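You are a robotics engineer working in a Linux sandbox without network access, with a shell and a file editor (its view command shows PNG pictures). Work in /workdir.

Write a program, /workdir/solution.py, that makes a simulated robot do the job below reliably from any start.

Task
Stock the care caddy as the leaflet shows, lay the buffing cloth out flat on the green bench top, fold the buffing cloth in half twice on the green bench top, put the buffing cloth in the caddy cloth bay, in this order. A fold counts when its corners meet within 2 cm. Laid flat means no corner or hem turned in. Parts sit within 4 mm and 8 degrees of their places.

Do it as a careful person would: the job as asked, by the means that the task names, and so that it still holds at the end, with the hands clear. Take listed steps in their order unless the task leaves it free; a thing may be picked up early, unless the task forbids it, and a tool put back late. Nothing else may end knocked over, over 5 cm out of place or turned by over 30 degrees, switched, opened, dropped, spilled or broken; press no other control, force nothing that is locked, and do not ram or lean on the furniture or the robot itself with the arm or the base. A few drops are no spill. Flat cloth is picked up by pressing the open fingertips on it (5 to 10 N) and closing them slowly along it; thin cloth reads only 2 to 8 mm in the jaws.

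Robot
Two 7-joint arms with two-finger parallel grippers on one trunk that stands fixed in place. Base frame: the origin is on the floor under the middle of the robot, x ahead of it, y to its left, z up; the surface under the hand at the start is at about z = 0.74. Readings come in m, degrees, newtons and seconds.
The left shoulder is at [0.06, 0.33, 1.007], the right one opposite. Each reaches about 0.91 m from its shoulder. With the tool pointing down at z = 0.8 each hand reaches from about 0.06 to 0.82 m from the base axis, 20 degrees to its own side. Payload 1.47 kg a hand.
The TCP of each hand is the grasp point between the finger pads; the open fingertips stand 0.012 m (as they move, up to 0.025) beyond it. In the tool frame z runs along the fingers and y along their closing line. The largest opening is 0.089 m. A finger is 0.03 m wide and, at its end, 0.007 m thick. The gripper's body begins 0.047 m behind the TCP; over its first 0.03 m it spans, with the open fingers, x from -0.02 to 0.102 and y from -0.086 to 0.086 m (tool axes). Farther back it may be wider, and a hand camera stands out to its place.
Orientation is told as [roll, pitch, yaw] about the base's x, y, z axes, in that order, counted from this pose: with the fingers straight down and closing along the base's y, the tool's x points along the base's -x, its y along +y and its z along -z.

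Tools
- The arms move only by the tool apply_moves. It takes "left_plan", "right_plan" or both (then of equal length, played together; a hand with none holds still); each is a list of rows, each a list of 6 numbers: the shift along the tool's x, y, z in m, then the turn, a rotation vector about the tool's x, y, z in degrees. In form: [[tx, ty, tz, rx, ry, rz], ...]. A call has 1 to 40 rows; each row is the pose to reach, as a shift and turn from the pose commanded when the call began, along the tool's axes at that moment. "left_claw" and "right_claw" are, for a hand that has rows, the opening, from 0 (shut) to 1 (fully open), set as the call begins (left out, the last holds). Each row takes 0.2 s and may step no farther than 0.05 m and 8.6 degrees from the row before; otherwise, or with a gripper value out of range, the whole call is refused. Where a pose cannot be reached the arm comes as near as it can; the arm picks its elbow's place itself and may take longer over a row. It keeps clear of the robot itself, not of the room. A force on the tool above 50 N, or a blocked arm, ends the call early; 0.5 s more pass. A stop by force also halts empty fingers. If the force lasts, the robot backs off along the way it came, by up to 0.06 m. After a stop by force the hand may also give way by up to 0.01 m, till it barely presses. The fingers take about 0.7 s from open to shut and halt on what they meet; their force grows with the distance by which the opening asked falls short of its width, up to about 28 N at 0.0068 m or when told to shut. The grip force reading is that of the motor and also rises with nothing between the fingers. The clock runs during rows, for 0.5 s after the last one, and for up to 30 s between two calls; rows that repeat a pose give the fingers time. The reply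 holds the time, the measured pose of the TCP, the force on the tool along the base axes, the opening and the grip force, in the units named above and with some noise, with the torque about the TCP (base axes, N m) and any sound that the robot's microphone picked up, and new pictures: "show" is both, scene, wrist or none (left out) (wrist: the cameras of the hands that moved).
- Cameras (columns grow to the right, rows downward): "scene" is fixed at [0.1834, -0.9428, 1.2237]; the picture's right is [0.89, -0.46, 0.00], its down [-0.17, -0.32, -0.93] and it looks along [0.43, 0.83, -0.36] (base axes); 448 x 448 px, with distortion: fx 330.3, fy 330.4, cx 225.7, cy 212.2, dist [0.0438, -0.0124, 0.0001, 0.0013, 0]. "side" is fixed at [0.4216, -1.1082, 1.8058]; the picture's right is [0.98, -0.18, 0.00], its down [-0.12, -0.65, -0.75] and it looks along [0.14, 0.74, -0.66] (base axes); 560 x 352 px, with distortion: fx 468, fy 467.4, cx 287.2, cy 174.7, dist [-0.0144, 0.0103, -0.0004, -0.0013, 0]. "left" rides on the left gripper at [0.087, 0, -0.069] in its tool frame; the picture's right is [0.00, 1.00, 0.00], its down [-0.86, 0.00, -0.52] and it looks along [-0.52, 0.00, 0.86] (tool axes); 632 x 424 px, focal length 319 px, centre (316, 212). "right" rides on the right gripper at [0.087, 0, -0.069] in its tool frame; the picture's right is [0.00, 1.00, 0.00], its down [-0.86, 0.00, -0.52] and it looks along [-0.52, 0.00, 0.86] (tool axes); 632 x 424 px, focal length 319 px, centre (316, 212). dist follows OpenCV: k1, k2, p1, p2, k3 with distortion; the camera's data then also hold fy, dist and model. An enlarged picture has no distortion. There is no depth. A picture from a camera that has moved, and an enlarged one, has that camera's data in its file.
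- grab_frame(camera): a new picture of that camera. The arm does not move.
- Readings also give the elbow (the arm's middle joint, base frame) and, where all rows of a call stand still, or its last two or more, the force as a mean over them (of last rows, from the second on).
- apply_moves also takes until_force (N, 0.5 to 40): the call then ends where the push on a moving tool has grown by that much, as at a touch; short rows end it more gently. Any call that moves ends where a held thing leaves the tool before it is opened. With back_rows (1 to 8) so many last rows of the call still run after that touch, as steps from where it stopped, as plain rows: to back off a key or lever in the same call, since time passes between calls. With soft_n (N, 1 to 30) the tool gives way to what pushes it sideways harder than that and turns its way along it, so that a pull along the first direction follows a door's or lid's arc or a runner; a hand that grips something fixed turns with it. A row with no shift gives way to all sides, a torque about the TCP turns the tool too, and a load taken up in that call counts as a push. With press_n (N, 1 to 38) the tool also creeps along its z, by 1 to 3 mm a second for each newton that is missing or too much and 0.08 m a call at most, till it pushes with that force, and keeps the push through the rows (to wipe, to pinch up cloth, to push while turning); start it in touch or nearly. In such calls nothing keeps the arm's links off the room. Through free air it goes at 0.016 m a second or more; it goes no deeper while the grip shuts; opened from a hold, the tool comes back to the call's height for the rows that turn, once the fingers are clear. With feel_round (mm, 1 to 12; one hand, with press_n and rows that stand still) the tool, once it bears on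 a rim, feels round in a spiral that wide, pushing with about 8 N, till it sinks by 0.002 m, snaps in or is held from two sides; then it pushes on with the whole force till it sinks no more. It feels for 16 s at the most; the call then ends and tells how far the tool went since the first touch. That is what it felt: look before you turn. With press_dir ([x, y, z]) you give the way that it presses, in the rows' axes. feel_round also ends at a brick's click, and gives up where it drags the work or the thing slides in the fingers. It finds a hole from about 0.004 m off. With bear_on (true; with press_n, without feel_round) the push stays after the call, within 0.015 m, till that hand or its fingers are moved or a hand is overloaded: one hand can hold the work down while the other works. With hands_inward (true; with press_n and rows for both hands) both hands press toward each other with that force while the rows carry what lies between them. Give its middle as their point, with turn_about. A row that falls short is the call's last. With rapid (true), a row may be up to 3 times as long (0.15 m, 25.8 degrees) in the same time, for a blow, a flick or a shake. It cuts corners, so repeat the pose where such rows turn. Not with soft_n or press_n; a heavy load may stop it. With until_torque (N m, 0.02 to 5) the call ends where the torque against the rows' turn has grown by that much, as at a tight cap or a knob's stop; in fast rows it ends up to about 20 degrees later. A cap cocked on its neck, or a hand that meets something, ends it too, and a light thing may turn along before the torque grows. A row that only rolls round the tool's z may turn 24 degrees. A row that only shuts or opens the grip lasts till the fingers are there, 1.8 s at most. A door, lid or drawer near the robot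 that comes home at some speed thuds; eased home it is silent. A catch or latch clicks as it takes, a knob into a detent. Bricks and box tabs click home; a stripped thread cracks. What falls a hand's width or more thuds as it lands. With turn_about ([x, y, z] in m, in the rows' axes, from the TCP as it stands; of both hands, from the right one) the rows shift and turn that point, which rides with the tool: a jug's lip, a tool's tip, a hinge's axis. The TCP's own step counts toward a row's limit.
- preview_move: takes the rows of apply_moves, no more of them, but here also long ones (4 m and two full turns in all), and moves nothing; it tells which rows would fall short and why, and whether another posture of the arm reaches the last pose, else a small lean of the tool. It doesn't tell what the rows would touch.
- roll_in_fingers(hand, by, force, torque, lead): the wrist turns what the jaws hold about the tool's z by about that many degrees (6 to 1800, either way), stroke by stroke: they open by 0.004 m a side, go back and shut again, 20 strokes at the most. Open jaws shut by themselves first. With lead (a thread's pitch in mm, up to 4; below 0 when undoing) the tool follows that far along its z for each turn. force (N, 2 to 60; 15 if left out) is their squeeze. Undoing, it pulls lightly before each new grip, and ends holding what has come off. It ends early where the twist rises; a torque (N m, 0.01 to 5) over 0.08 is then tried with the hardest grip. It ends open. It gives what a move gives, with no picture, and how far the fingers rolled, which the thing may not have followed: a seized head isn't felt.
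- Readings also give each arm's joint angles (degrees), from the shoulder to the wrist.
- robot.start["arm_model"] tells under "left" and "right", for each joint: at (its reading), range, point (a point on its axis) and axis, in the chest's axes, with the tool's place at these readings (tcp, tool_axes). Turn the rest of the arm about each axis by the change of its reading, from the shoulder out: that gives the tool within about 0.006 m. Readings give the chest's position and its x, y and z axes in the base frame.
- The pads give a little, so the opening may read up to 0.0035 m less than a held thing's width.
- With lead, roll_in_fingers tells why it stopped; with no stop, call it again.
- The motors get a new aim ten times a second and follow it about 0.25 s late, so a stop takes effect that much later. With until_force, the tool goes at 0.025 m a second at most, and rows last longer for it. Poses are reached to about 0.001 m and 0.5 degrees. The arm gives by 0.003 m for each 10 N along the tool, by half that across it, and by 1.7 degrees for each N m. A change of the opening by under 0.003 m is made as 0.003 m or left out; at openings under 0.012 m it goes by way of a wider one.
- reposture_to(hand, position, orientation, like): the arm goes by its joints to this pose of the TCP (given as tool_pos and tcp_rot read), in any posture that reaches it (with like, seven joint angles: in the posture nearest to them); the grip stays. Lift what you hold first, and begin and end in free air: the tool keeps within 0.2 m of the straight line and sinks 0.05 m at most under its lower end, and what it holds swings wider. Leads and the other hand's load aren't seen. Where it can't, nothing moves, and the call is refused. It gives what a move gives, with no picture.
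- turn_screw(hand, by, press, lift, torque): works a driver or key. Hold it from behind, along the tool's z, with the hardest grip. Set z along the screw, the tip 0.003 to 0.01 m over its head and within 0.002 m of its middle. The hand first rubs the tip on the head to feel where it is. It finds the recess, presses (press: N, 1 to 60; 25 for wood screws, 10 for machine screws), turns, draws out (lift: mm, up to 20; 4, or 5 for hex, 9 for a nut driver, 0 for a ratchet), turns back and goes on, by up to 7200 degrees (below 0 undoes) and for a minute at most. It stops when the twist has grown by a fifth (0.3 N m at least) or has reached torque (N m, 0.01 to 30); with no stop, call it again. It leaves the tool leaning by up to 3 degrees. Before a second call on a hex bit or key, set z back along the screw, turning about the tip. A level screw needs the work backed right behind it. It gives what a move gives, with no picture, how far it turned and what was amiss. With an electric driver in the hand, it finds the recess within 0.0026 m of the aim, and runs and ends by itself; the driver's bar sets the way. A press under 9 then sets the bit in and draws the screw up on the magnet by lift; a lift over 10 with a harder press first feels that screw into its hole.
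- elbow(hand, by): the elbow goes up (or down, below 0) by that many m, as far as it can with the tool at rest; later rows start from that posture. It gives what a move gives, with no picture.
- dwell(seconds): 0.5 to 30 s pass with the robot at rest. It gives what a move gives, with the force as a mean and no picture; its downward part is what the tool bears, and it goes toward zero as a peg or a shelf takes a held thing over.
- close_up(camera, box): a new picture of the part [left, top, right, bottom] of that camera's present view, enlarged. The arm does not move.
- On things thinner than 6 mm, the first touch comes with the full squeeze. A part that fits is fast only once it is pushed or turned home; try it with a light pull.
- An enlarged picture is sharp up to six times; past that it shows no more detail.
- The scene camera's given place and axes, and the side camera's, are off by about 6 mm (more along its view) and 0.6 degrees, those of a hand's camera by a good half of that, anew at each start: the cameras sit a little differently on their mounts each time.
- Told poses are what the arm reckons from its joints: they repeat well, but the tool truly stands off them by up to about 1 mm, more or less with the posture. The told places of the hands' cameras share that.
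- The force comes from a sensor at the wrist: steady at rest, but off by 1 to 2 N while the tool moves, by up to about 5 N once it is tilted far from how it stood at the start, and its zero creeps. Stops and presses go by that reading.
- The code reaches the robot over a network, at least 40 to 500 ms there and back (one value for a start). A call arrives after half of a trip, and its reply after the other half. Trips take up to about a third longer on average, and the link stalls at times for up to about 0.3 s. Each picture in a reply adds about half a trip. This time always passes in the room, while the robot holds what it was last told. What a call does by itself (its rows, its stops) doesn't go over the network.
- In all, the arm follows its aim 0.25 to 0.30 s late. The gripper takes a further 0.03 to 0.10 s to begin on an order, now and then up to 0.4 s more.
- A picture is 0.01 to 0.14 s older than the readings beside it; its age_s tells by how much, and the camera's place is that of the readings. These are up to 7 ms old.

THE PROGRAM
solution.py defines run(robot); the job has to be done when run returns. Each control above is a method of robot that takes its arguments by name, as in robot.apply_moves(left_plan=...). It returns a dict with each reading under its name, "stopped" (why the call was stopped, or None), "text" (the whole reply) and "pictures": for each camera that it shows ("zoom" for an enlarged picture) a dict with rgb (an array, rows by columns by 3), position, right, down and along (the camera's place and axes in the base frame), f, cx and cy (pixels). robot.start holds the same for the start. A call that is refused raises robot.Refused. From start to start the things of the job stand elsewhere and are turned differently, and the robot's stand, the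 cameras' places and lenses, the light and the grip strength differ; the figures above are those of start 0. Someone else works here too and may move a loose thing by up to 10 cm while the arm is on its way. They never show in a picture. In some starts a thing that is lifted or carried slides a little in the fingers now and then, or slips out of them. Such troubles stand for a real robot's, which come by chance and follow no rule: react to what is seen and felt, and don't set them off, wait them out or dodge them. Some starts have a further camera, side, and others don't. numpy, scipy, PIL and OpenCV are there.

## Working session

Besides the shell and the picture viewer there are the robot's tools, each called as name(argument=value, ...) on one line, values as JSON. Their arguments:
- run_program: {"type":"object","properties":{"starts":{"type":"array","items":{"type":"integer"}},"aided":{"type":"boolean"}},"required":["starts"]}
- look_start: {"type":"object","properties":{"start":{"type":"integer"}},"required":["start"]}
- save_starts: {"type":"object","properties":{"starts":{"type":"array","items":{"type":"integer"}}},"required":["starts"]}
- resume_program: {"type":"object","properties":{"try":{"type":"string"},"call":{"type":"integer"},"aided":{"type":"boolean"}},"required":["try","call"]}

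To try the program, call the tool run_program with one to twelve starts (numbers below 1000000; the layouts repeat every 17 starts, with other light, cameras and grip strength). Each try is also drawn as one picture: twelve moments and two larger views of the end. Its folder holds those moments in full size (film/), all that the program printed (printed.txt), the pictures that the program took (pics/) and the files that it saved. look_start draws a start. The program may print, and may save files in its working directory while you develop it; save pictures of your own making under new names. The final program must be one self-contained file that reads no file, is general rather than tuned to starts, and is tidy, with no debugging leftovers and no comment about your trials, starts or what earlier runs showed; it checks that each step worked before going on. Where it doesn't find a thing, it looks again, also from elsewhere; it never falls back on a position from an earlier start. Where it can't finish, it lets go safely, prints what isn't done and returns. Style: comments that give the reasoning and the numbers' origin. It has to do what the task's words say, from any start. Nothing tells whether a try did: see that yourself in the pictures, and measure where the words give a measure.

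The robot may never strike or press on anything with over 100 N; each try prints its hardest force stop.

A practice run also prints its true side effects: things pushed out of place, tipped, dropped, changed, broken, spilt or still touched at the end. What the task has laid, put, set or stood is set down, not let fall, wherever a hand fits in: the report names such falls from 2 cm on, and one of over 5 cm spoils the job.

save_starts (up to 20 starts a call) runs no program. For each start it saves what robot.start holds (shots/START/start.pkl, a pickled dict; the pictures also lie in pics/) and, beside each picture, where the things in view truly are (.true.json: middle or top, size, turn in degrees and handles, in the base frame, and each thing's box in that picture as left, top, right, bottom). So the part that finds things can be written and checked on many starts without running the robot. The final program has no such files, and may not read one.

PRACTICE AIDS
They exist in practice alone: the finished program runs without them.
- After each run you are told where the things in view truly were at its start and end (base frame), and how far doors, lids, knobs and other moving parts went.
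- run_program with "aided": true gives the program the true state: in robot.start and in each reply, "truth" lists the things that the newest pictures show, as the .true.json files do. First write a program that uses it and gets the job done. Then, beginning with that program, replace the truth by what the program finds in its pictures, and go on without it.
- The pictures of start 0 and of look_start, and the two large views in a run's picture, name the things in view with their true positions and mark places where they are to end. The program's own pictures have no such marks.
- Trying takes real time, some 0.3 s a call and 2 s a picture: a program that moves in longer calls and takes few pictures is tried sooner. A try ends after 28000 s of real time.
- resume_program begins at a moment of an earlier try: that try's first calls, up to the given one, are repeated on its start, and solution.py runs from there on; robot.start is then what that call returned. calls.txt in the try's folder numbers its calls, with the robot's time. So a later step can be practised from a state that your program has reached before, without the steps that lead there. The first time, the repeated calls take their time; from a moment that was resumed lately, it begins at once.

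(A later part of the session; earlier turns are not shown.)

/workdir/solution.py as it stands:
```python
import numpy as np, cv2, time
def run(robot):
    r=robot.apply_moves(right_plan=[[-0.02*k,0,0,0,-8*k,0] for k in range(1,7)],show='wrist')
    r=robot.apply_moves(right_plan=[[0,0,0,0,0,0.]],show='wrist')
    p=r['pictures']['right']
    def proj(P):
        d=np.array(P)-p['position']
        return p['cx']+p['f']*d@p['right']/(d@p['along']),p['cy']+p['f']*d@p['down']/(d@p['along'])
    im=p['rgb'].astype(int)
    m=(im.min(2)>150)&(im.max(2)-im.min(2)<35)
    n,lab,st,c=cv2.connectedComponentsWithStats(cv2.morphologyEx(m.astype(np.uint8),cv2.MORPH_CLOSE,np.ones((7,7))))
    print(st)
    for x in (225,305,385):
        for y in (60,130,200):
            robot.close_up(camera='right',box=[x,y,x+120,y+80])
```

View /workdir/v/a.png

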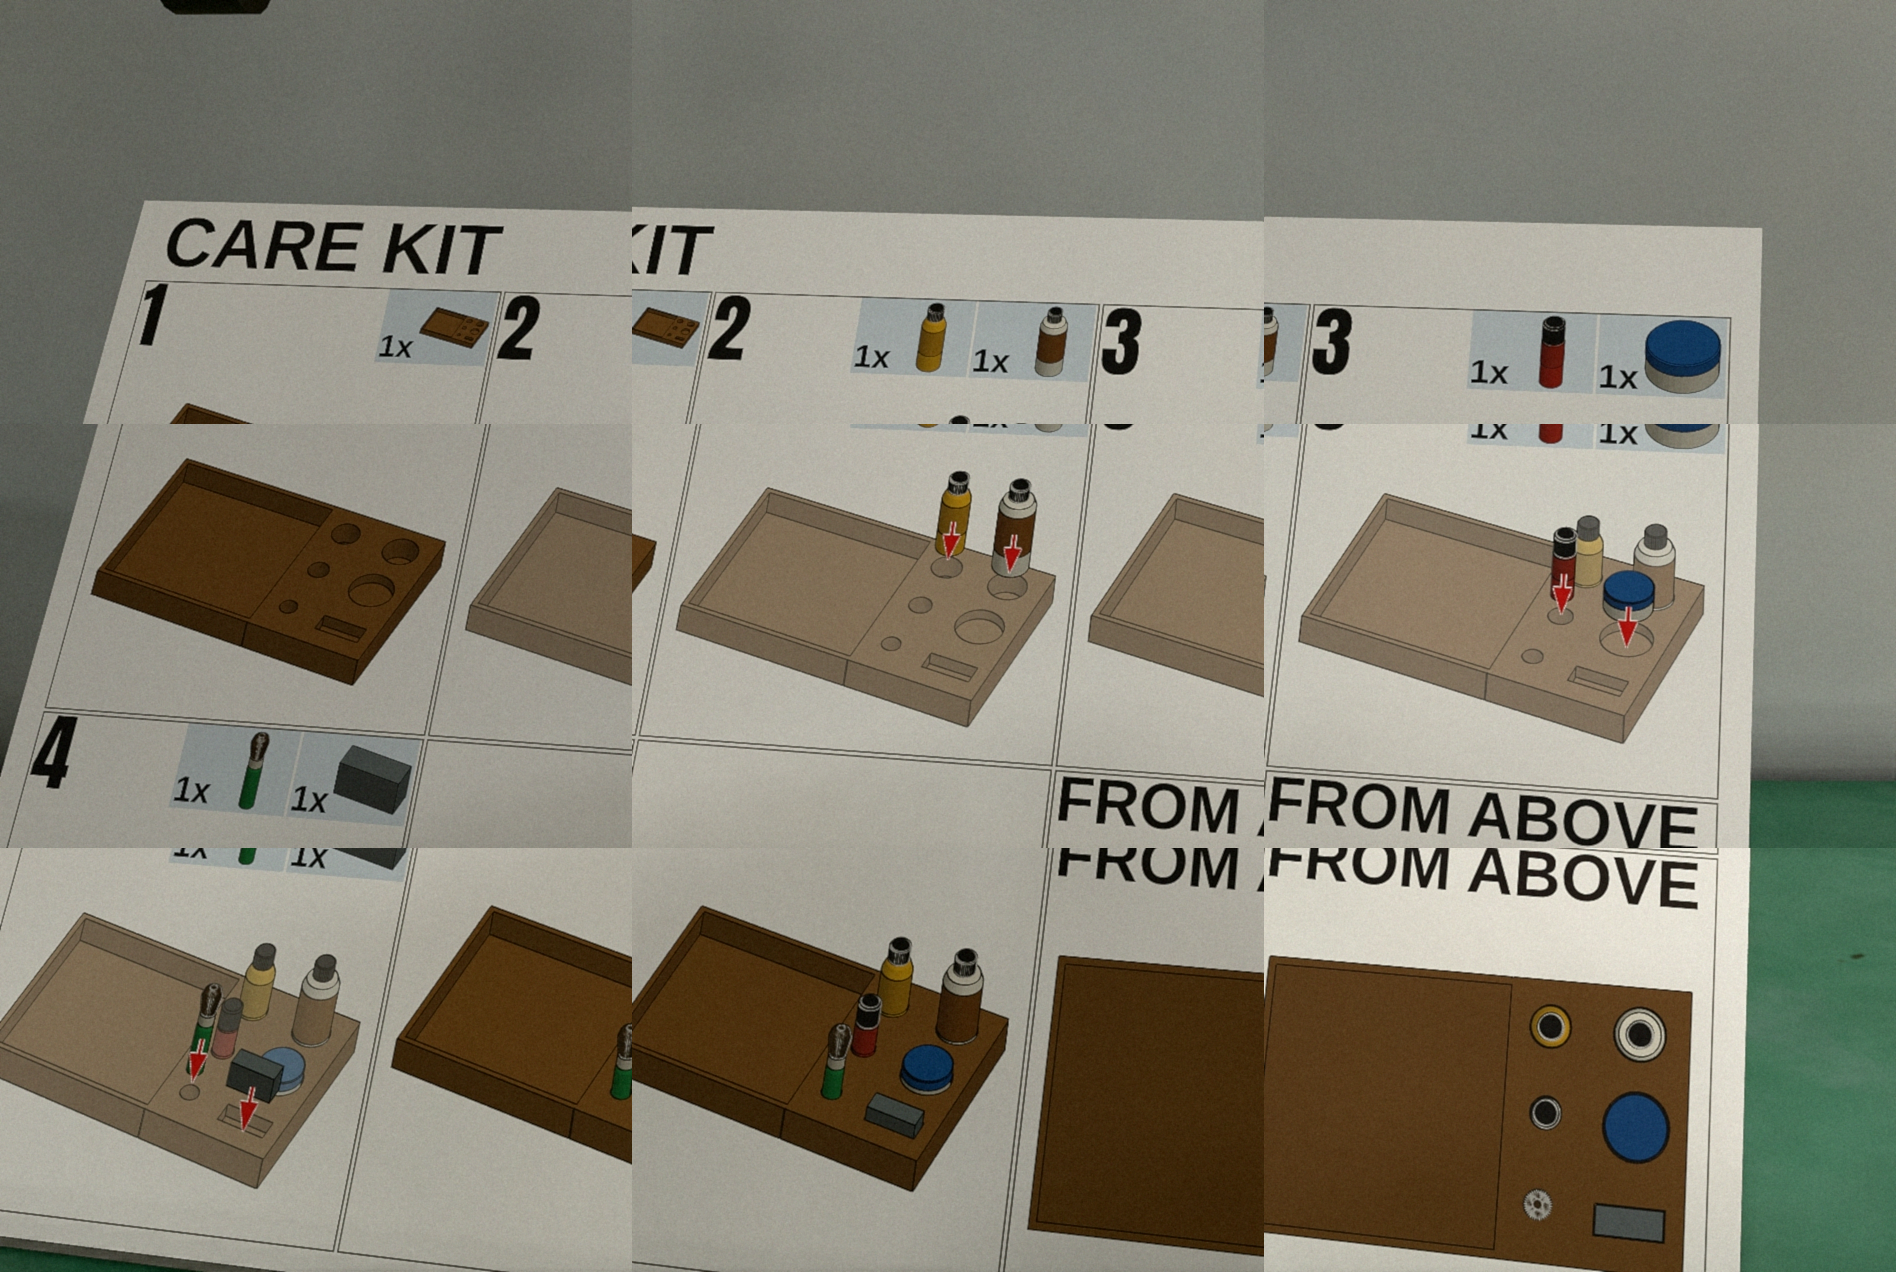

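```bash
mkdir -p /workdir/dev; cd /workdir; cat > dev/lib0.py <<'E'
import numpy as np, cv2, time, pickle
from scipy.spatial.transform import Rotation as Rot, Slerp
R0=np.diag([-1.,1,-1])
def ori(yaw=0,pitch=0,roll=0):
    return Rot.from_euler('xyz',[roll,pitch,yaw],degrees=True).as_matrix()@R0
def lean(yaw,tilt,az):
    "fingers lean by tilt toward azimuth az"
    a=np.radians(az); ax=np.array([np.sin(a),-np.cos(a),0])
    return Rot.from_rotvec(ax*np.radians(tilt)).as_matrix()@ori(yaw)
class B:
    def __init__(s,robot):
        s.r=robot; s.last=robot.start; s.truth={}; s.note(robot.start); s.n=0; s.t0=time.time()
    def note(s,r):
        if 'left_tool_pos' in r: s.last=r
        for t in r.get('truth') or []: s.truth[t['name']]=t
        return r
    def pose(s,h):
        r=s.last; ro,pi,ya=r[h+'_tcp_rot']
        return np.array(r[h+'_tool_pos']),ori(ya,pi,ro)
    def path(s,paths,step=0.04,turn=8,hold=0,**kw):
        "paths: hand -> list of (p,R), same length"
        hands=list(paths); cur={h:s.pose(h) for h in hands}; dense={h:[] for h in hands}
        for i in range(len(paths[hands[0]])):
            n=1
            for h in hands:
                p,R=paths[h][i]; R=cur[h][1] if R is None else R
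                n=max(n,np.linalg.norm(np.array(p)-cur[h][0])/step,np.degrees(Rot.from_matrix(cur[h][1].T@R).magnitude())/turn)
            n=int(np.ceil(n))
            for h in hands:
                p,R=paths[h][i]; R=cur[h][1] if R is None else R; p=np.array(p,float)
                rv=Rot.from_matrix(cur[h][1].T@R).as_rotvec()
                for k in range(1,n+1):
                    dense[h].append((cur[h][0]+(p-cur[h][0])*k/n,cur[h][1]@Rot.from_rotvec(rv*k/n).as_matrix()))
                cur[h]=(p,R)
        for h in hands: dense[h]+= [dense[h][-1]]*hold
        N=len(dense[hands[0]]); base={h:s.pose(h) for h in hands}
        show=kw.pop('show',None)
        for a in range(0,N,40):
            args=dict(kw)
            if show and a+40>=N: args['show']=show
            for h in hands:
                p0,Rb=base[h]
                args[h+'_plan']=[list(map(float,np.r_[Rb.T@(p-p0),Rot.from_matrix(Rb.T@R).as_rotvec(degrees=True)])) for p,R in dense[h][a:a+40]]
                base[h]=dense[h][min(a+40,N)-1]
            r=s.note(s.r.apply_moves(**args))
            if r['stopped']: break
        return r
    def go(s,h,p,R=None,**kw):
        if 'claw' in kw: kw[h+'_claw']=kw.pop('claw')
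        return s.path({h:[(p,R)]},**kw)
    def claw(s,h,v,rows=1,**kw):
        return s.note(s.r.apply_moves(**{h+'_plan':[[0]*6]*rows,h+'_claw':v},**kw))
    def say(s,tag,h,r=None):
        r=r or s.last
        extra=[l for l in r['text'].split('\n') if not l.startswith(('left_','right_','clock','chest'))]
        print(f"{tag} t={r['clock']} rt={time.time()-s.t0:.0f} {h} p={r[h+'_tool_pos']} rot={r[h+'_tcp_rot']} F={r[h+'_wrist_force']} w={r[h+'_gripper_width']} g={r[h+'_finger_force']} stop={r['stopped']} {extra}",flush=True)
    def pic(s,cam,name=None,box=None):
        r=s.note(s.r.close_up(camera=cam,box=box) if box else s.r.grab_frame(camera=cam))
        p=r['pictures']['zoom' if box else cam]
        if name: pickle.dump(dict(pic=p,read={k:v for k,v in s.last.items() if k not in('pictures','text')},truth=s.truth),open(name+'.pkl','wb'))
        return p
E
cat > dev/e1.py <<'E'
def run(robot):
    b=B(robot); c=np.array(b.truth['care caddy']['centre'])
    b.go('left',[0.35,0.35,1.05],ori()); b.say('l','left')
    blk=c+[0,-0.1,0]
    k=0
    for yaw in (0,60,-60,110):
        for h in (0.25,0.16):
            R=ori(yaw)
            al=R@np.array([-0.518,0,0.855]); 
            cam=np.array([blk[0],blk[1],0.774])-(al*0.5+np.array([0,0,-0.5]))*(h+0.02)/0.93
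            p=cam-R@np.array([0.087,0,-0.069])
            p[2]=max(p[2],0.885)
            b.go('right',p,R,hold=1); b.say(f'want {p.round(4)} {yaw}','right'); print(b.last['right_joint angles'])
            b.pic('right',f'c{k}'); k+=1
            if yaw==0 and h<0.2:
                for x in (160,316):
                    for y in (30,130,230): b.pic('right',f'z{x}_{y}',[x,y,x+158,y+106])
    b.go('right',[0.4,-0.2,1.0],ori(0))
    for w in (0.75,0.5,0.25,0.1,0):
        b.claw('right',w); b.say(f'claw {w}','right'); b.pic('right',f'f{w}')
    b.go('right',[0.35,0.0,0.9],ori(0))
    for w in (0,0.25,0.5,1):
        b.claw('right',w)
        b.go('right',[0.35,0.0,0.78],ori(0))
        b.go('right',[0.35,0.0,0.735],ori(0),until_force=3,step=0.002); b.say(f'touch {w}','right')
        b.note(robot.dwell(seconds=0.5)); b.say('dwell','right')
        b.go('right',[0.35,0.0,0.79],ori(0)); b.say('up','right')
E
cat dev/lib0.py dev/e1.py > solution.py
```

```text
(no output)
```

run_program(starts=[0], aided=true)

```text
start 0: the program ran to its end; ended at 84 s after 55 calls; force stops 0; side effects: none; picture: runs/004_start0/film.png
truly, at the start (base frame, m): guitar polish bottle middle [0.393, -0.368, 0.796], turned -91.0 degrees; lemon oil bottle middle [0.301, -0.284, 0.789], turned 161.0 degrees; fret paste tin middle [0.343, -0.108, 0.753], turned 46.0 degrees; string cleaner stick middle [0.376, -0.269, 0.78], turned 45.0 degrees; fret eraser middle [0.445, 0.059, 0.754], turned -123.0 degrees; dusting brush middle [0.466, -0.008, 0.79], turned -83.0 degrees; buffing cloth middle [0.529, 0.203, 0.759], its own corners [[0.486, 0.209, 0.741], [0.553, 0.142, 0.741], [0.571, 0.149, 0.801], [0.549, 0.329, 0.742]], 25% lying open; green bench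 top top [0.678, 0.035, 0.74], turned 90.0 degrees; caddy cloth bay top [0.532, -0.136, 0.746], turned 90.0 degrees; care caddy middle [0.532, -0.202, 0.757], turned -90.0 degrees
truly, at the end (base frame, m): guitar polish bottle middle [0.393, -0.368, 0.796], turned -91.0 degrees; lemon oil bottle middle [0.301, -0.284, 0.789], turned 161.0 degrees; fret paste tin middle [0.343, -0.108, 0.753], turned 46.0 degrees; string cleaner stick middle [0.376, -0.269, 0.78], turned 45.0 degrees; fret eraser middle [0.445, 0.059, 0.754], turned -123.0 degrees; dusting brush middle [0.466, -0.008, 0.79], turned -83.0 degrees; buffing cloth middle [0.529, 0.203, 0.759], its own corners [[0.486, 0.209, 0.741], [0.553, 0.142, 0.741], [0.571, 0.149, 0.801], [0.549, 0.329, 0.742]], 25% lying open; green bench top top [0.678, 0.035, 0.74], turned 90.0 degrees; caddy cloth bay top [0.532, -0.136, 0.746], turned 90.0 degrees; care caddy middle [0.532, -0.202, 0.757], turned -90.0 degrees
.0 stop=stopped in row 10 (right hand): the force on the tool changed by as much as was asked; the commanded pose now lies on the row's line, as far along as the tool got ["right joints allow a turn about the tool's z of: [250.0, -90.0]", 'stops so far: 1', "stopped in row 10 (right hand): the force on the tool changed by as much as was asked; the commanded pose now lies on the row's line, as far along as the tool got"]
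dwell t=63.7 rt=45 right p=[0.3499, 0.0004, 0.7654] rot=[0.2, -0.4, 0.2] F=[-0.2, 0.0, 0.5] w=0.022 g=0.2 stop=None ['stops so far: 1']
up t=65.0 rt=45 right p=[0.3503, -0.0001, 0.7903] rot=[0.0, 0.2, 0.1] F=[-0.2, -0.3, 0.0] w=0.022 g=0.0 stop=None ["right joints allow a turn about the tool's z of: [250.0, -90.0]", 'stops so far: 1']
touch 0.5 t=70.7 rt=49 right p=[0.3502, -0.0002, 0.7638] rot=[0.0, 0.2, -0.4] F=[-0.2, -0.2, 0.7] w=0.044 g=0.0 stop=stopped in row 10 (right hand): the force on the tool changed by as much as was asked; the commanded pose now lies on the row's line, as far along as the tool got ["right joints allow a turn about the tool's z of: [250.0, -90.0]", 'stops so far: 1', "stopped in row 10 (right hand): the force on the tool changed by as much as was asked; the commanded pose now lies on the row's line, as far along as the tool got"]
dwell t=72.2 rt=50 right p=[0.3502, 0.0, 0.7639] rot=[-0.2, -0.2, 0.1] F=[-0.1, -0.5, 0.2] w=0.044 g=0.2 stop=None ['stops so far: 1']
up t=73.5 rt=50 right p=[0.3501, -0.001, 0.7901] rot=[0.1, 0.2, -0.4] F=[-0.1, -0.4, 0.0] w=0.044 g=0.0 stop=None ["right joints allow a turn about the tool's z of: [250.0, -90.0]", 'stops so far: 1']
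touch 1 t=80.7 rt=54 right p=[0.3504, 0.0003, 0.7523] rot=[0.0, -0.2, 0.2] F=[0.3, 0.0, 0.7] w=0.0888 g=0.4 stop=stopped in row 17 (right hand): the force on the tool changed by as much as was asked; the commanded pose now lies on the row's line, as far along as the tool got ["right joints allow a turn about the tool's z of: [250.0, -90.0]", 'stops so far: 1', "stopped in row 17 (right hand): the force on the tool changed by as much as was asked; the commanded pose now lies on the row's line, as far along as the tool got"]
dwell t=82.1 rt=55 right p=[0.3503, 0.0003, 0.7523] rot=[0.0, -0.2, 0.2] F=[-0.1, -0.3, 0.6] w=0.0888 g=0.1 stop=None ['stops so far: 1']
up t=83.3 rt=56 right p=[0.3497, -0.0004, 0.7897] rot=[0.1, -0.3, 0.2] F=[-0.3, -0.4, 0.1] w=0.0888 g=0.0 stop=None ["right joints allow a turn about the tool's z of: [250.0, -90.0]", 'stops so far: 1']
```

```bash
cd /workdir; ls runs/004_start0; cut -c1-170 runs/004_start0/printed.txt; python3 -c "
import cv2,pickle,numpy as np
L=lambda n:pickle.load(open(f'runs/004_start0/{n}.pkl','rb'))['pic']['rgb'][:,:,::-1]
ims=[L(f'c{k}') for k in range(8)]+[L('f0.25')]
cv2.imwrite('v/a.png',np.vstack([np.hstack(ims[k*3:k*3+3]) for k in range(3)]))
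cv2.imwrite('v/b.png',np.vstack([np.hstack([L(f'z{x}_{y}') for x in (160,316)]) for y in (30,130,230)]))
"
```

```text
c0.pkl
c1.pkl
c2.pkl
c3.pkl
c4.pkl
c5.pkl
c6.pkl
c7.pkl
calls.txt
f0.1.pkl
f0.25.pkl
f0.5.pkl
f0.75.pkl
f0.pkl
film
film.png
pics
printed.txt
solution.py
z160_130.pkl
z160_230.pkl
z160_30.pkl
z316_130.pkl
z316_230.pkl
z316_30.pkl
l t=2.0 rt=1 left p=[0.4134, 0.2109, 1.0511] rot=[0.0, 0.2, 0.1] F=[0.1, -0.1, 0.1] w=0.0888 g=0.0 stop=stopped in row 3 (left hand): the arm was blocked (forearm on some
want [ 0.5438 -0.302   0.9743] 0 t=5.4 rt=3 right p=[0.5434, -0.3026, 0.9743] rot=[0.0, 0.1, -0.1] F=[-0.1, 0.3, -0.2] w=0.0888 g=0.0 stop=None ["right joints allow a tur
[107.9, -47.6, -81.7, 109.1, -47.3, 83.2, -142.3]
want [ 0.5689 -0.302   0.885 ] 0 t=7.9 rt=5 right p=[0.5692, -0.3016, 0.8857] rot=[0.0, 0.0, 0.0] F=[0.0, 0.1, 0.0] w=0.0888 g=0.1 stop=None ["right joints allow a turn a
[115.2, -52.9, -93.9, 110.8, -55.6, 74.7, -140.0]
want [ 0.5379 -0.2918  0.9743] 60 t=15.2 rt=12 right p=[0.5436, -0.2928, 0.959] rot=[0.0, -0.5, 50.0] F=[-0.1, 0.1, 0.5] w=0.0888 g=0.0 stop=None ['right hand out of reac
[128.2, -97.4, -54.5, 107.5, -86.4, 125.5, -175.5]
want [ 0.5504 -0.2701  0.885 ] 60 t=17.1 rt=13 right p=[0.5438, -0.2927, 0.9561] rot=[-0.1, -0.1, 49.8] F=[0.0, -0.1, -0.5] w=0.0888 g=0.0 stop=None ['right hand out of r
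[131.5, -101.5, -51.0, 107.5, -90.5, 130.3, -175.2]
want [ 0.5379 -0.3122  0.9743] -60 t=21.9 rt=16 right p=[0.5373, -0.3122, 0.9743] rot=[-0.1, -0.2, -59.9] F=[0.0, -0.1, -0.1] w=0.0888 g=0.1 stop=None ["right joints allo
[126.7, -96.0, -52.8, 106.8, -84.9, 127.4, -66.9]
want [ 0.5504 -0.3339  0.885 ] -60 t=24.4 rt=18 right p=[0.5502, -0.3336, 0.8852] rot=[0.1, 0.2, -59.9] F=[-0.1, 0.0, 0.1] w=0.0888 g=0.0 stop=None ["right joints allow a
[117.3, -99.4, -65.5, 112.7, -89.4, 116.0, -71.9]
want [ 0.528  -0.2909  0.9743] 110 t=29.2 rt=21 right p=[0.536, -0.3063, 0.9423] rot=[0.4, -0.1, 49.0] F=[0.1, -0.1, 0.0] w=0.0888 g=0.1 stop=None ['right hand out of rea
[127.1, -102.1, -53.3, 110.3, -89.1, 128.2, -175.2]
want [ 0.5194 -0.2674  0.885 ] 110 t=31.2 rt=23 right p=[0.5361, -0.3064, 0.9422] rot=[0.3, 0.0, 48.8] F=[0.0, -0.1, -0.2] w=0.0888 g=0.1 stop=None ['right hand out of re
[127.1, -102.0, -53.4, 110.3, -89.1, 128.3, -175.0]
claw 0.75 t=36.0 rt=26 right p=[0.3996, -0.2009, 0.9992] rot=[-0.2, -0.1, 0.2] F=[-0.1, -0.2, 0.0] w=0.0668 g=0.1 stop=None ["right joints allow a turn about the tool's z
claw 0.5 t=38.1 rt=28 right p=[0.3996, -0.2009, 0.9992] rot=[-0.2, -0.1, 0.2] F=[-0.2, -0.1, 0.1] w=0.044 g=0.1 stop=None ["right joints allow a turn about the tool's z o
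claw 0.25 t=40.2 rt=30 right p=[0.3996, -0.2008, 0.9992] rot=[-0.2, -0.1, 0.2] F=[-0.1, -0.4, -0.2] w=0.022 g=0.1 stop=None ["right joints allow a turn about the tool's z
claw 0.1 t=42.4 rt=31 right p=[0.3996, -0.2008, 0.9992] rot=[-0.2, -0.1, 0.2] F=[-0.1, -0.2, -0.3] w=0.008 g=0.0 stop=None ["right joints allow a turn about the tool's z 
claw 0 t=44.5 rt=33 right p=[0.3996, -0.2008, 0.9992] rot=[-0.2, -0.1, 0.2] F=[-0.2, -0.3, 0.0] w=0.0 g=22.5 stop=None ["right joints allow a turn about the tool's z of: 
touch 0 t=53.9 rt=39 right p=[0.3501, -0.0002, 0.7642] rot=[-0.2, -0.1, 0.2] F=[-0.1, -0.6, 0.9] w=0.0 g=22.9 stop=stopped in row 10 (right hand): the force on the tool c
dwell t=55.4 rt=40 right p=[0.3502, -0.0002, 0.7642] rot=[-0.2, -0.2, 0.2] F=[-0.2, -0.1, 0.1] w=0.0 g=22.4 stop=None ['stops so far: 1']
up t=56.6 rt=41 right p=[0.3499, -0.0, 0.7899] rot=[0.0, 0.3, -0.3] F=[-0.1, 0.0, -0.1] w=0.0 g=22.6 stop=None ["right joints allow a turn about the tool's z of: [250.0, 
touch 0.25 t=62.2 rt=44 right p=[0.3499, 0.0004, 0.7653] rot=[0.2, -0.4, 0.2] F=[-0.1, -0.1, 0.8] w=0.022 g=0.0 stop=stopped in row 10 (right hand): the force on the tool
dwell t=63.7 rt=45 right p=[0.3499, 0.0004, 0.7654] rot=[0.2, -0.4, 0.2] F=[-0.2, 0.0, 0.5] w=0.022 g=0.2 stop=None ['stops so far: 1']
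up t=65.0 rt=45 right p=[0.3503, -0.0001, 0.7903] rot=[0.0, 0.2, 0.1] F=[-0.2, -0.3, 0.0] w=0.022 g=0.0 stop=None ["right joints allow a turn about the tool's z of: [250.
touch 0.5 t=70.7 rt=49 right p=[0.3502, -0.0002, 0.7638] rot=[0.0, 0.2, -0.4] F=[-0.2, -0.2, 0.7] w=0.044 g=0.0 stop=stopped in row 10 (right hand): the force on the tool
dwell t=72.2 rt=50 right p=[0.3502, 0.0, 0.7639] rot=[-0.2, -0.2, 0.1] F=[-0.1, -0.5, 0.2] w=0.044 g=0.2 stop=None ['stops so far: 1']
up t=73.5 rt=50 right p=[0.3501, -0.001, 0.7901] rot=[0.1, 0.2, -0.4] F=[-0.1, -0.4, 0.0] w=0.044 g=0.0 stop=None ["right joints allow a turn about the tool's z of: [250.
touch 1 t=80.7 rt=54 right p=[0.3504, 0.0003, 0.7523] rot=[0.0, -0.2, 0.2] F=[0.3, 0.0, 0.7] w=0.0888 g=0.4 stop=stopped in row 17 (right hand): the force on the tool cha
dwell t=82.1 rt=55 right p=[0.3503, 0.0003, 0.7523] rot=[0.0, -0.2, 0.2] F=[-0.1, -0.3, 0.6] w=0.0888 g=0.1 stop=None ['stops so far: 1']
up t=83.3 rt=56 right p=[0.3497, -0.0004, 0.7897] rot=[0.1, -0.3, 0.2] F=[-0.3, -0.4, 0.1] w=0.0888 g=0.0 stop=None ["right joints allow a turn about the tool's z of: [25
```

View /workdir/v/a.png

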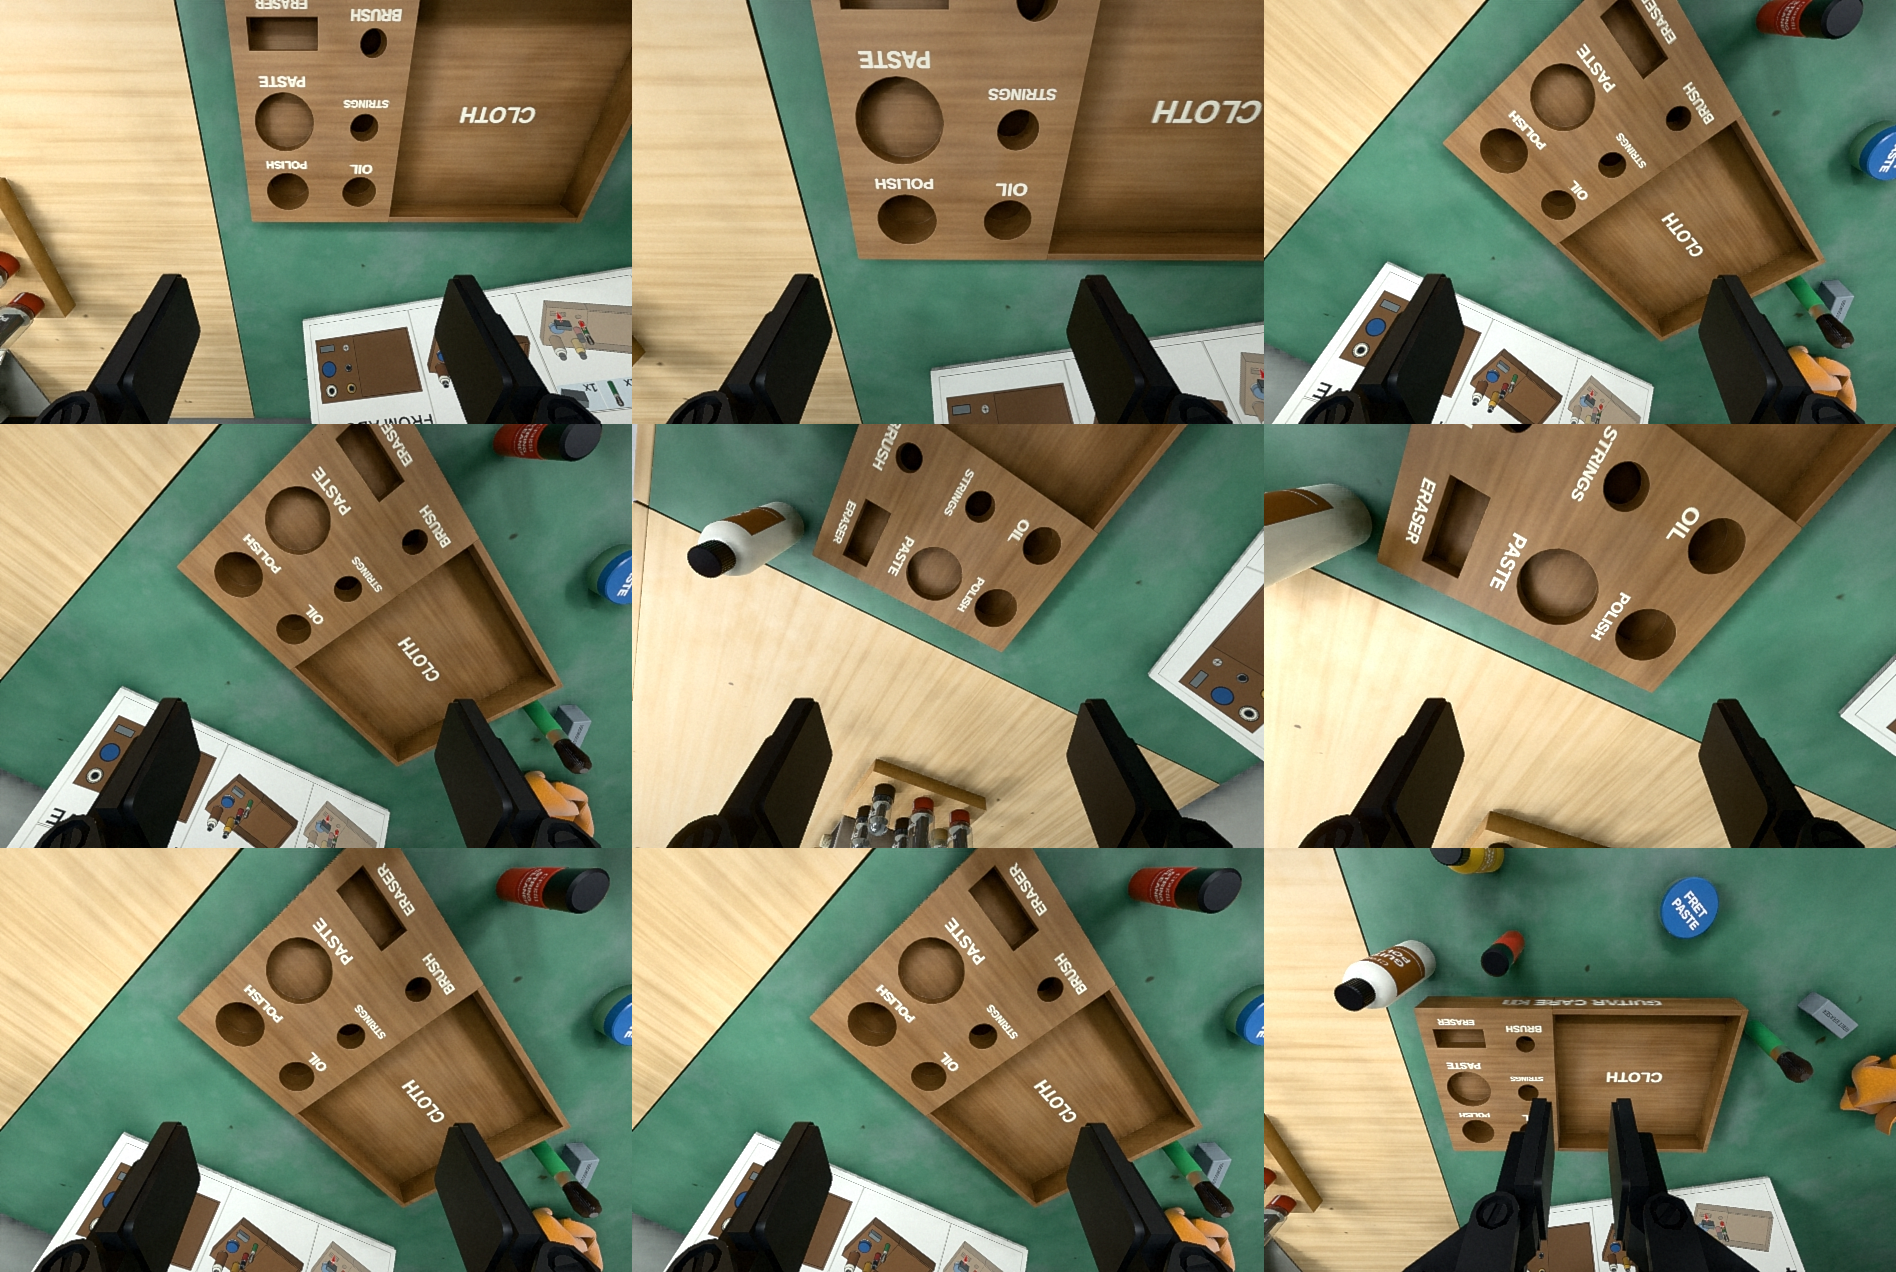

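View /workdir/v/b.png

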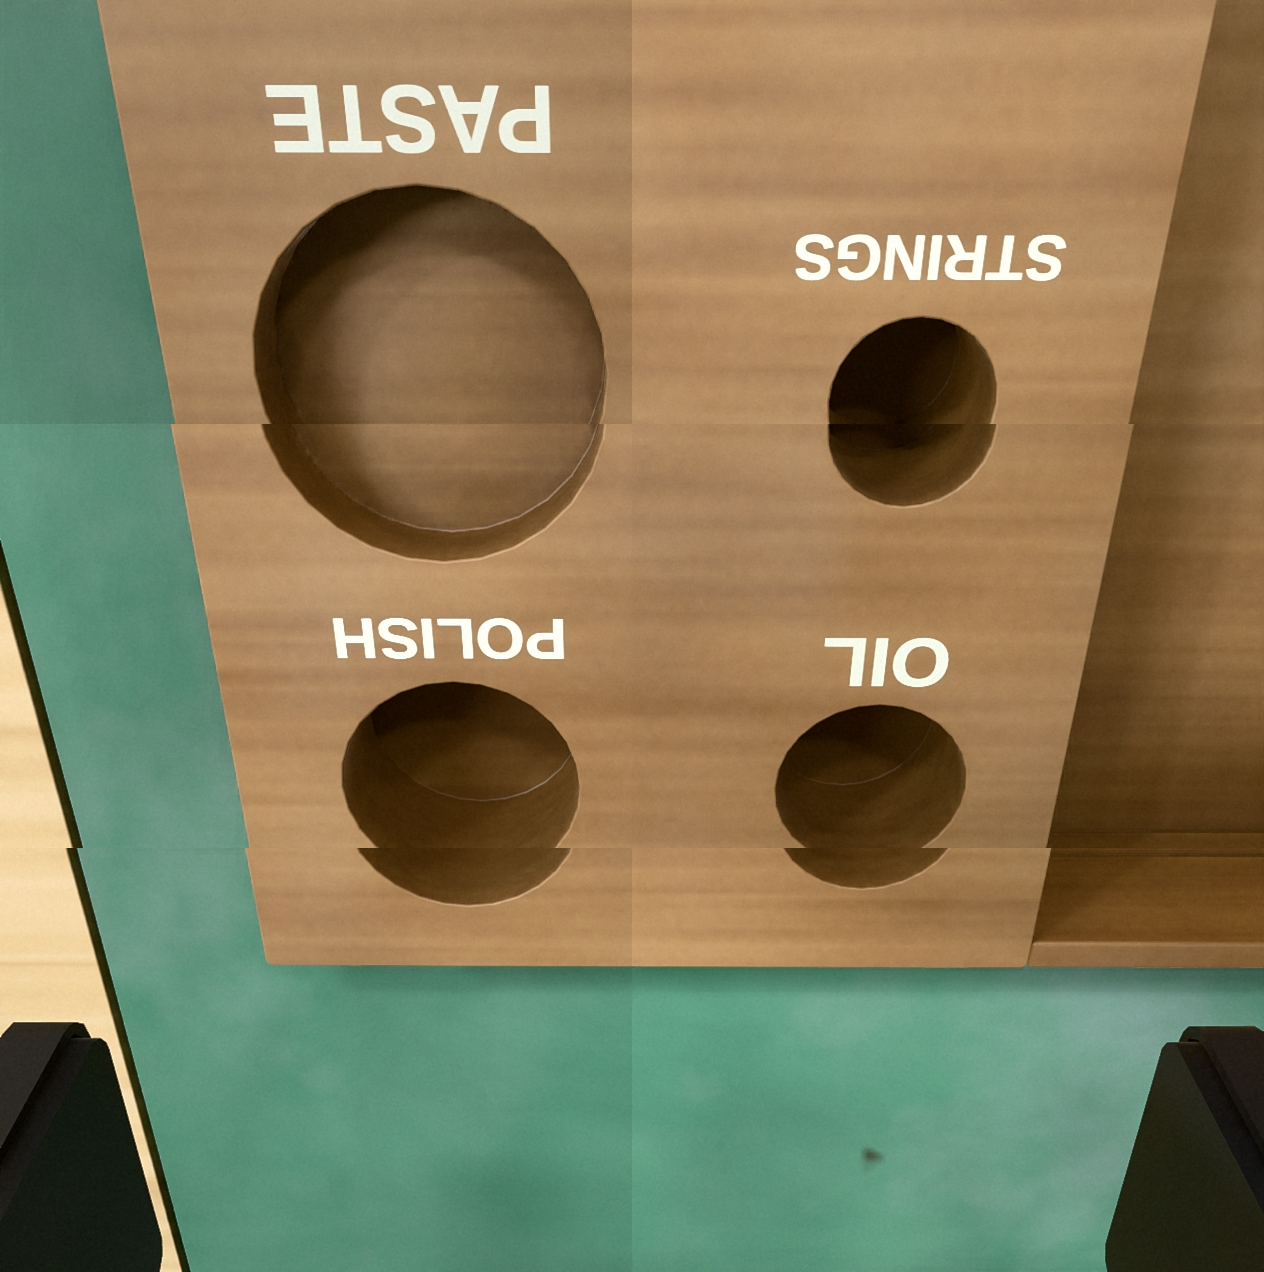

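```bash
cd /workdir; grep -E "^l |out of r" runs/004_start0/printed.txt | cut -c1-900; cat runs/004_start0/calls.txt | head -5
```

```text
l t=2.0 rt=1 left p=[0.4134, 0.2109, 1.0511] rot=[0.0, 0.2, 0.1] F=[0.1, -0.1, 0.1] w=0.0888 g=0.0 stop=stopped in row 3 (left hand): the arm was blocked (forearm on something outside); the commanded pose is now the measured one ["left joints allow a turn about the tool's z of: [20.0, -360.0]", 'the left forearm leant on something, up to 33 N', 'stops so far: 1', 'stopped in row 3 (left hand): the arm was blocked (forearm on something outside); the commanded pose is now the measured one']
want [ 0.5379 -0.2918  0.9743] 60 t=15.2 rt=12 right p=[0.5436, -0.2928, 0.959] rot=[0.0, -0.5, 50.0] F=[-0.1, 0.1, 0.5] w=0.0888 g=0.0 stop=None ['right hand out of reach, approached as far as the arm can: row 7 (row 7: joint 7 at its end (1 is at the shoulder); short by 0.005 m and 3.0 degrees)', "right joints allow a turn about the tool's z of: [350.0, 0.0]", 'stops so far: 1']
want [ 0.5504 -0.2701  0.885 ] 60 t=17.1 rt=13 right p=[0.5438, -0.2927, 0.9561] rot=[-0.1, -0.1, 49.8] F=[0.0, -0.1, -0.5] w=0.0888 g=0.0 stop=None ['right hand out of reach, approached as far as the arm can: row 1 (row 1: joint 7 at its end (1 is at the shoulder); short by 0.036 m and 5.0 degrees)', "right joints allow a turn about the tool's z of: [350.0, 0.0]", 'stops so far: 1']
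want [ 0.528  -0.2909  0.9743] 110 t=29.2 rt=21 right p=[0.536, -0.3063, 0.9423] rot=[0.4, -0.1, 49.0] F=[0.1, -0.1, 0.0] w=0.0888 g=0.1 stop=None ['right hand out of reach, approached as far as the arm can: row 15 (row 15: joint 7 at its end (1 is at the shoulder); short by 0.004 m and 7.0 degrees)', "right joints allow a turn about the tool's z of: [350.0, 0.0]", 'stops so far: 1']
want [ 0.5194 -0.2674  0.885 ] 110 t=31.2 rt=23 right p=[0.5361, -0.3064, 0.9422] rot=[0.3, 0.0, 48.8] F=[0.0, -0.1, -0.2] w=0.0888 g=0.1 stop=None ['right hand out of reach, approached as far as the arm can: row 1 (row 1: joint 7 at its end (1 is at the shoulder); short by 0.009 m and 8.0 degrees)', "right joints allow a turn about the tool's z of: [350.0, 0.0]", 'stops so far: 1']
1 2.0 s apply_moves
2 5.4 s apply_moves
3 5.8 s grab_frame
4 7.9 s apply_moves
5 8.4 s grab_frame
```

View /workdir/runs/004_start0/film.png

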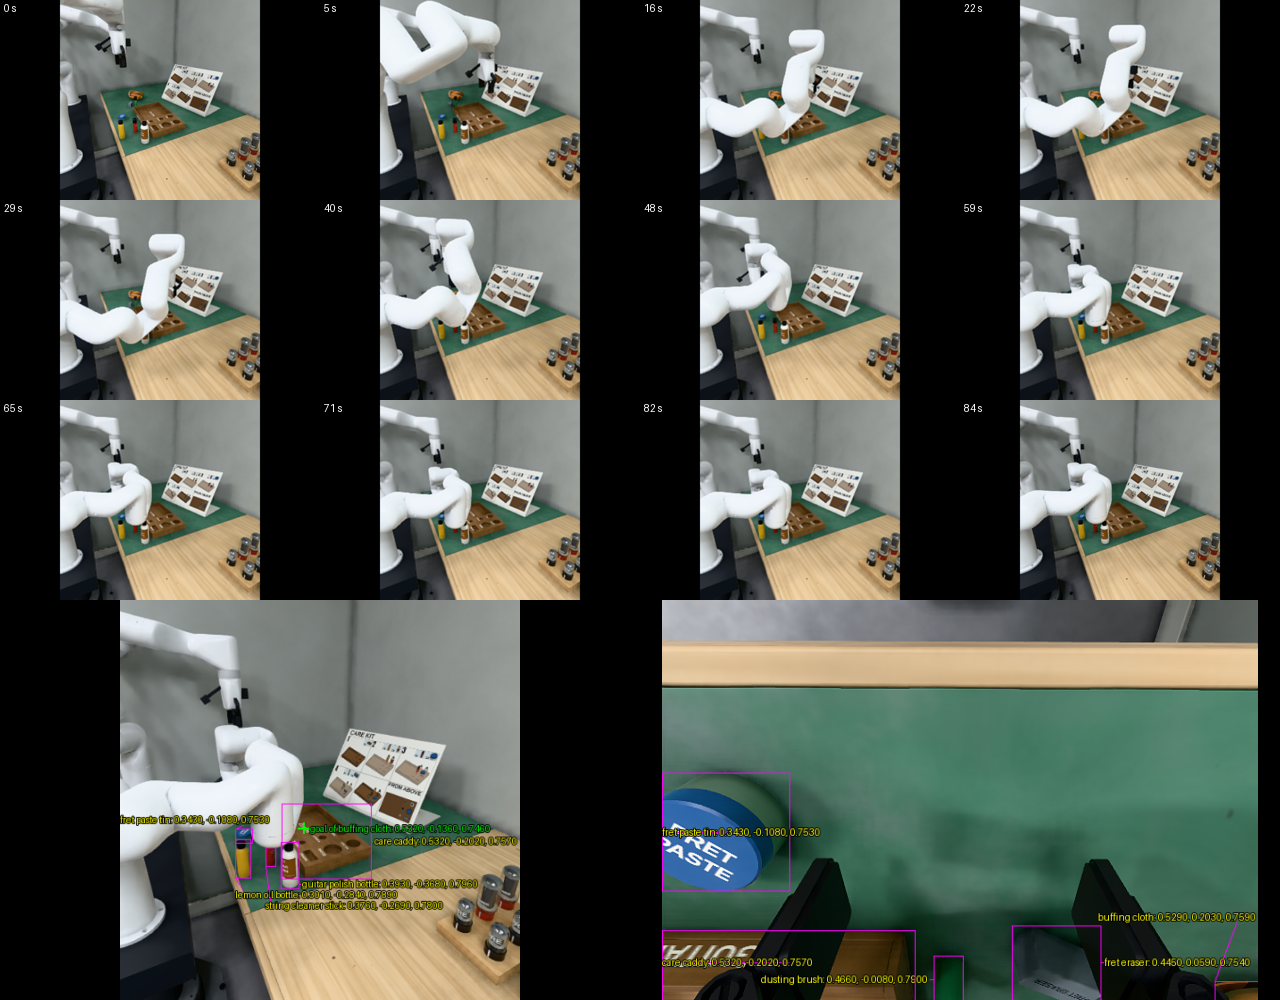

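```bash
cd /workdir; cat > dev/kin0.py <<'E'
import numpy as np,pickle
from scipy.spatial.transform import Rotation as Rot
class Kin:
    def __init__(s,m,chest):
        s.at=np.radians(m['at']); s.P=np.array(m['point'])+chest; s.A=np.array(m['axis']); s.A/=np.linalg.norm(s.A,axis=1)[:,None]
        s.tcp=np.array(m['tcp'])+chest; s.R=np.array(m['tool_axes']).T; s.rng=np.radians(m['range'])
    def fk(s,q):
        R=np.eye(3); t=np.zeros(3); P=[];A=[]
        for i in range(7):
            P.append(R@s.P[i]+t); A.append(R@s.A[i])
            Ri=Rot.from_rotvec(s.A[i]*(q[i]-s.at[i])).as_matrix()
            t=t+R@(s.P[i]-Ri@s.P[i]); R=R@Ri
        return R@s.tcp+t,R@s.R,np.array(P),np.array(A)
    def jac(s,q):
        p,R,P,A=s.fk(q)
        return np.vstack([np.cross(A,p-P).T,A.T])
E
python3 -c "
import sys;sys.path.insert(0,'dev')
from kin0 import *
np.set_printoptions(precision=4,suppress=True)
d=pickle.load(open('shots/0/start.pkl','rb'))
K={h:Kin(d['arm_model'][h],np.array(d['chest position'])) for h in('left','right')}
for h in K:
    p,R,P,A=K[h].fk(np.zeros(7)); print(h,p,R,P,A,sep='\n')
for k in range(8):
    r=pickle.load(open(f'runs/004_start0/c{k}.pkl','rb'))['read']
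    for h in K:
        if h=='left' and k: continue
        p,R,P,A=K[h].fk(np.radians(r[h+'_joint angles'])); print(h,r[h+'_joint angles'],p-r[h+'_tool_pos'],r[h+'_elbow'],P[3],A[3],P[4])
"

```

```text
left
[-0.0408  0.3298  1.8892]
[[-1.      0.      0.    ]
 [-0.     -1.     -0.0001]
 [ 0.     -0.0002  1.    ]]
[[ 0.0601  0.33    1.0069]
 [ 0.0601  0.33    1.0069]
 [ 0.0601  0.33    1.2999]
 [ 0.1126  0.33    1.2999]
 [ 0.0352  0.33    1.6425]
 [ 0.0352  0.33    1.6425]
 [-0.0408  0.3299  1.7394]]
[[ 0.      0.     -1.    ]
 [-0.      1.      0.    ]
 [-0.0001  0.     -1.    ]
 [-0.0001  1.     -0.    ]
 [-0.      0.     -1.    ]
 [-0.0001  1.      0.0001]
 [-0.      0.0001 -1.    ]]
right
[-0.0409 -0.3301  1.8891]
[[-1.     -0.0001 -0.    ]
 [ 0.0001 -1.     -0.0001]
 [-0.     -0.0001  1.    ]]
[[ 0.0601 -0.33    1.0069]
 [ 0.0601 -0.33    1.0069]
 [ 0.0601 -0.33    1.2999]
 [ 0.1126 -0.33    1.2999]
 [ 0.0351 -0.33    1.6423]
 [ 0.0351 -0.33    1.6423]
 [-0.041  -0.33    1.7393]]
[[ 0.      0.      1.    ]
 [-0.      1.      0.    ]
 [-0.0001 -0.      1.    ]
 [-0.0001  1.      0.    ]
 [-0.0001 -0.0001  1.    ]
 [ 0.      1.      0.0001]
 [-0.     -0.0001  1.    ]]
left [31.2, -20.9, -10.5, 123.5, -3.8, 77.2, -157.7] [ 0.0004 -0.0001  0.    ] [0.0169, 0.3668, 1.2991] [0.0169 0.3674 1.2991] [ 0.3636  0.9293 -0.065 ] [0.3439 0.2393 1.298 ]
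right [107.9, -47.6, -81.7, 109.1, -47.3, 83.2, -142.3] [ 0.0001 -0.0003 -0.0002] [0.1741, -0.515, 1.21] [ 0.1744 -0.515   1.2101] [-0.3425  0.5905  0.7307] [ 0.4838 -0.3493  1.221 ]
right [115.2, -52.9, -93.9, 110.8, -55.6, 74.7, -140.0] [-0.     -0.0005 -0.0004] [0.208, -0.521, 1.181] [ 0.2079 -0.5211  1.1808] [-0.1947  0.5734  0.7958] [ 0.5111 -0.3508  1.1322]
right [128.2, -97.4, -54.5, 107.5, -86.4, 125.5, -175.5] [-0.0003 -0.0001 -0.0005] [0.2761, -0.5352, 1.0001] [ 0.2758 -0.535   0.9994] [-0.3915 -0.4416  0.8073] [ 0.498  -0.3567  1.2046]
right [131.5, -101.5, -51.0, 107.5, -90.5, 130.3, -175.2] [-0.0001  0.0006 -0.0004] [0.285, -0.5231, 0.9811] [ 0.2852 -0.5229  0.9809] [-0.3687 -0.5331  0.7615] [ 0.4991 -0.3543  1.2024]
right [126.7, -96.0, -52.8, 106.8, -84.9, 127.4, -66.9] [ 0.0005 -0.0003 -0.0002] [0.2701, -0.541, 1.008] [ 0.2697 -0.5413  1.0079] [-0.435  -0.4281  0.7921] [ 0.4919 -0.3725  1.221 ]
right [117.3, -99.4, -65.5, 112.7, -89.4, 116.0, -71.9] [ 0.0002 -0.0004  0.0001] [0.2371, -0.5681, 0.98] [ 0.2367 -0.5681  0.9805] [-0.3004 -0.3223  0.8977] [ 0.4997 -0.3914  1.1319]
right [127.1, -102.1, -53.3, 110.3, -89.1, 128.2, -175.2] [0.0002 0.0004 0.0003] [0.27, -0.5381, 0.9762] [ 0.2704 -0.5383  0.9762] [-0.3753 -0.4946  0.7839] [ 0.4921 -0.3688  1.1892]
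right [127.1, -102.0, -53.4, 110.3, -89.1, 128.3, -175.0] [-0.0002  0.0002  0.0001] [0.2702, -0.5382, 0.9771] [ 0.2705 -0.5383  0.9766] [-0.3749 -0.4928  0.7852] [ 0.4922 -0.3682  1.1892]
```

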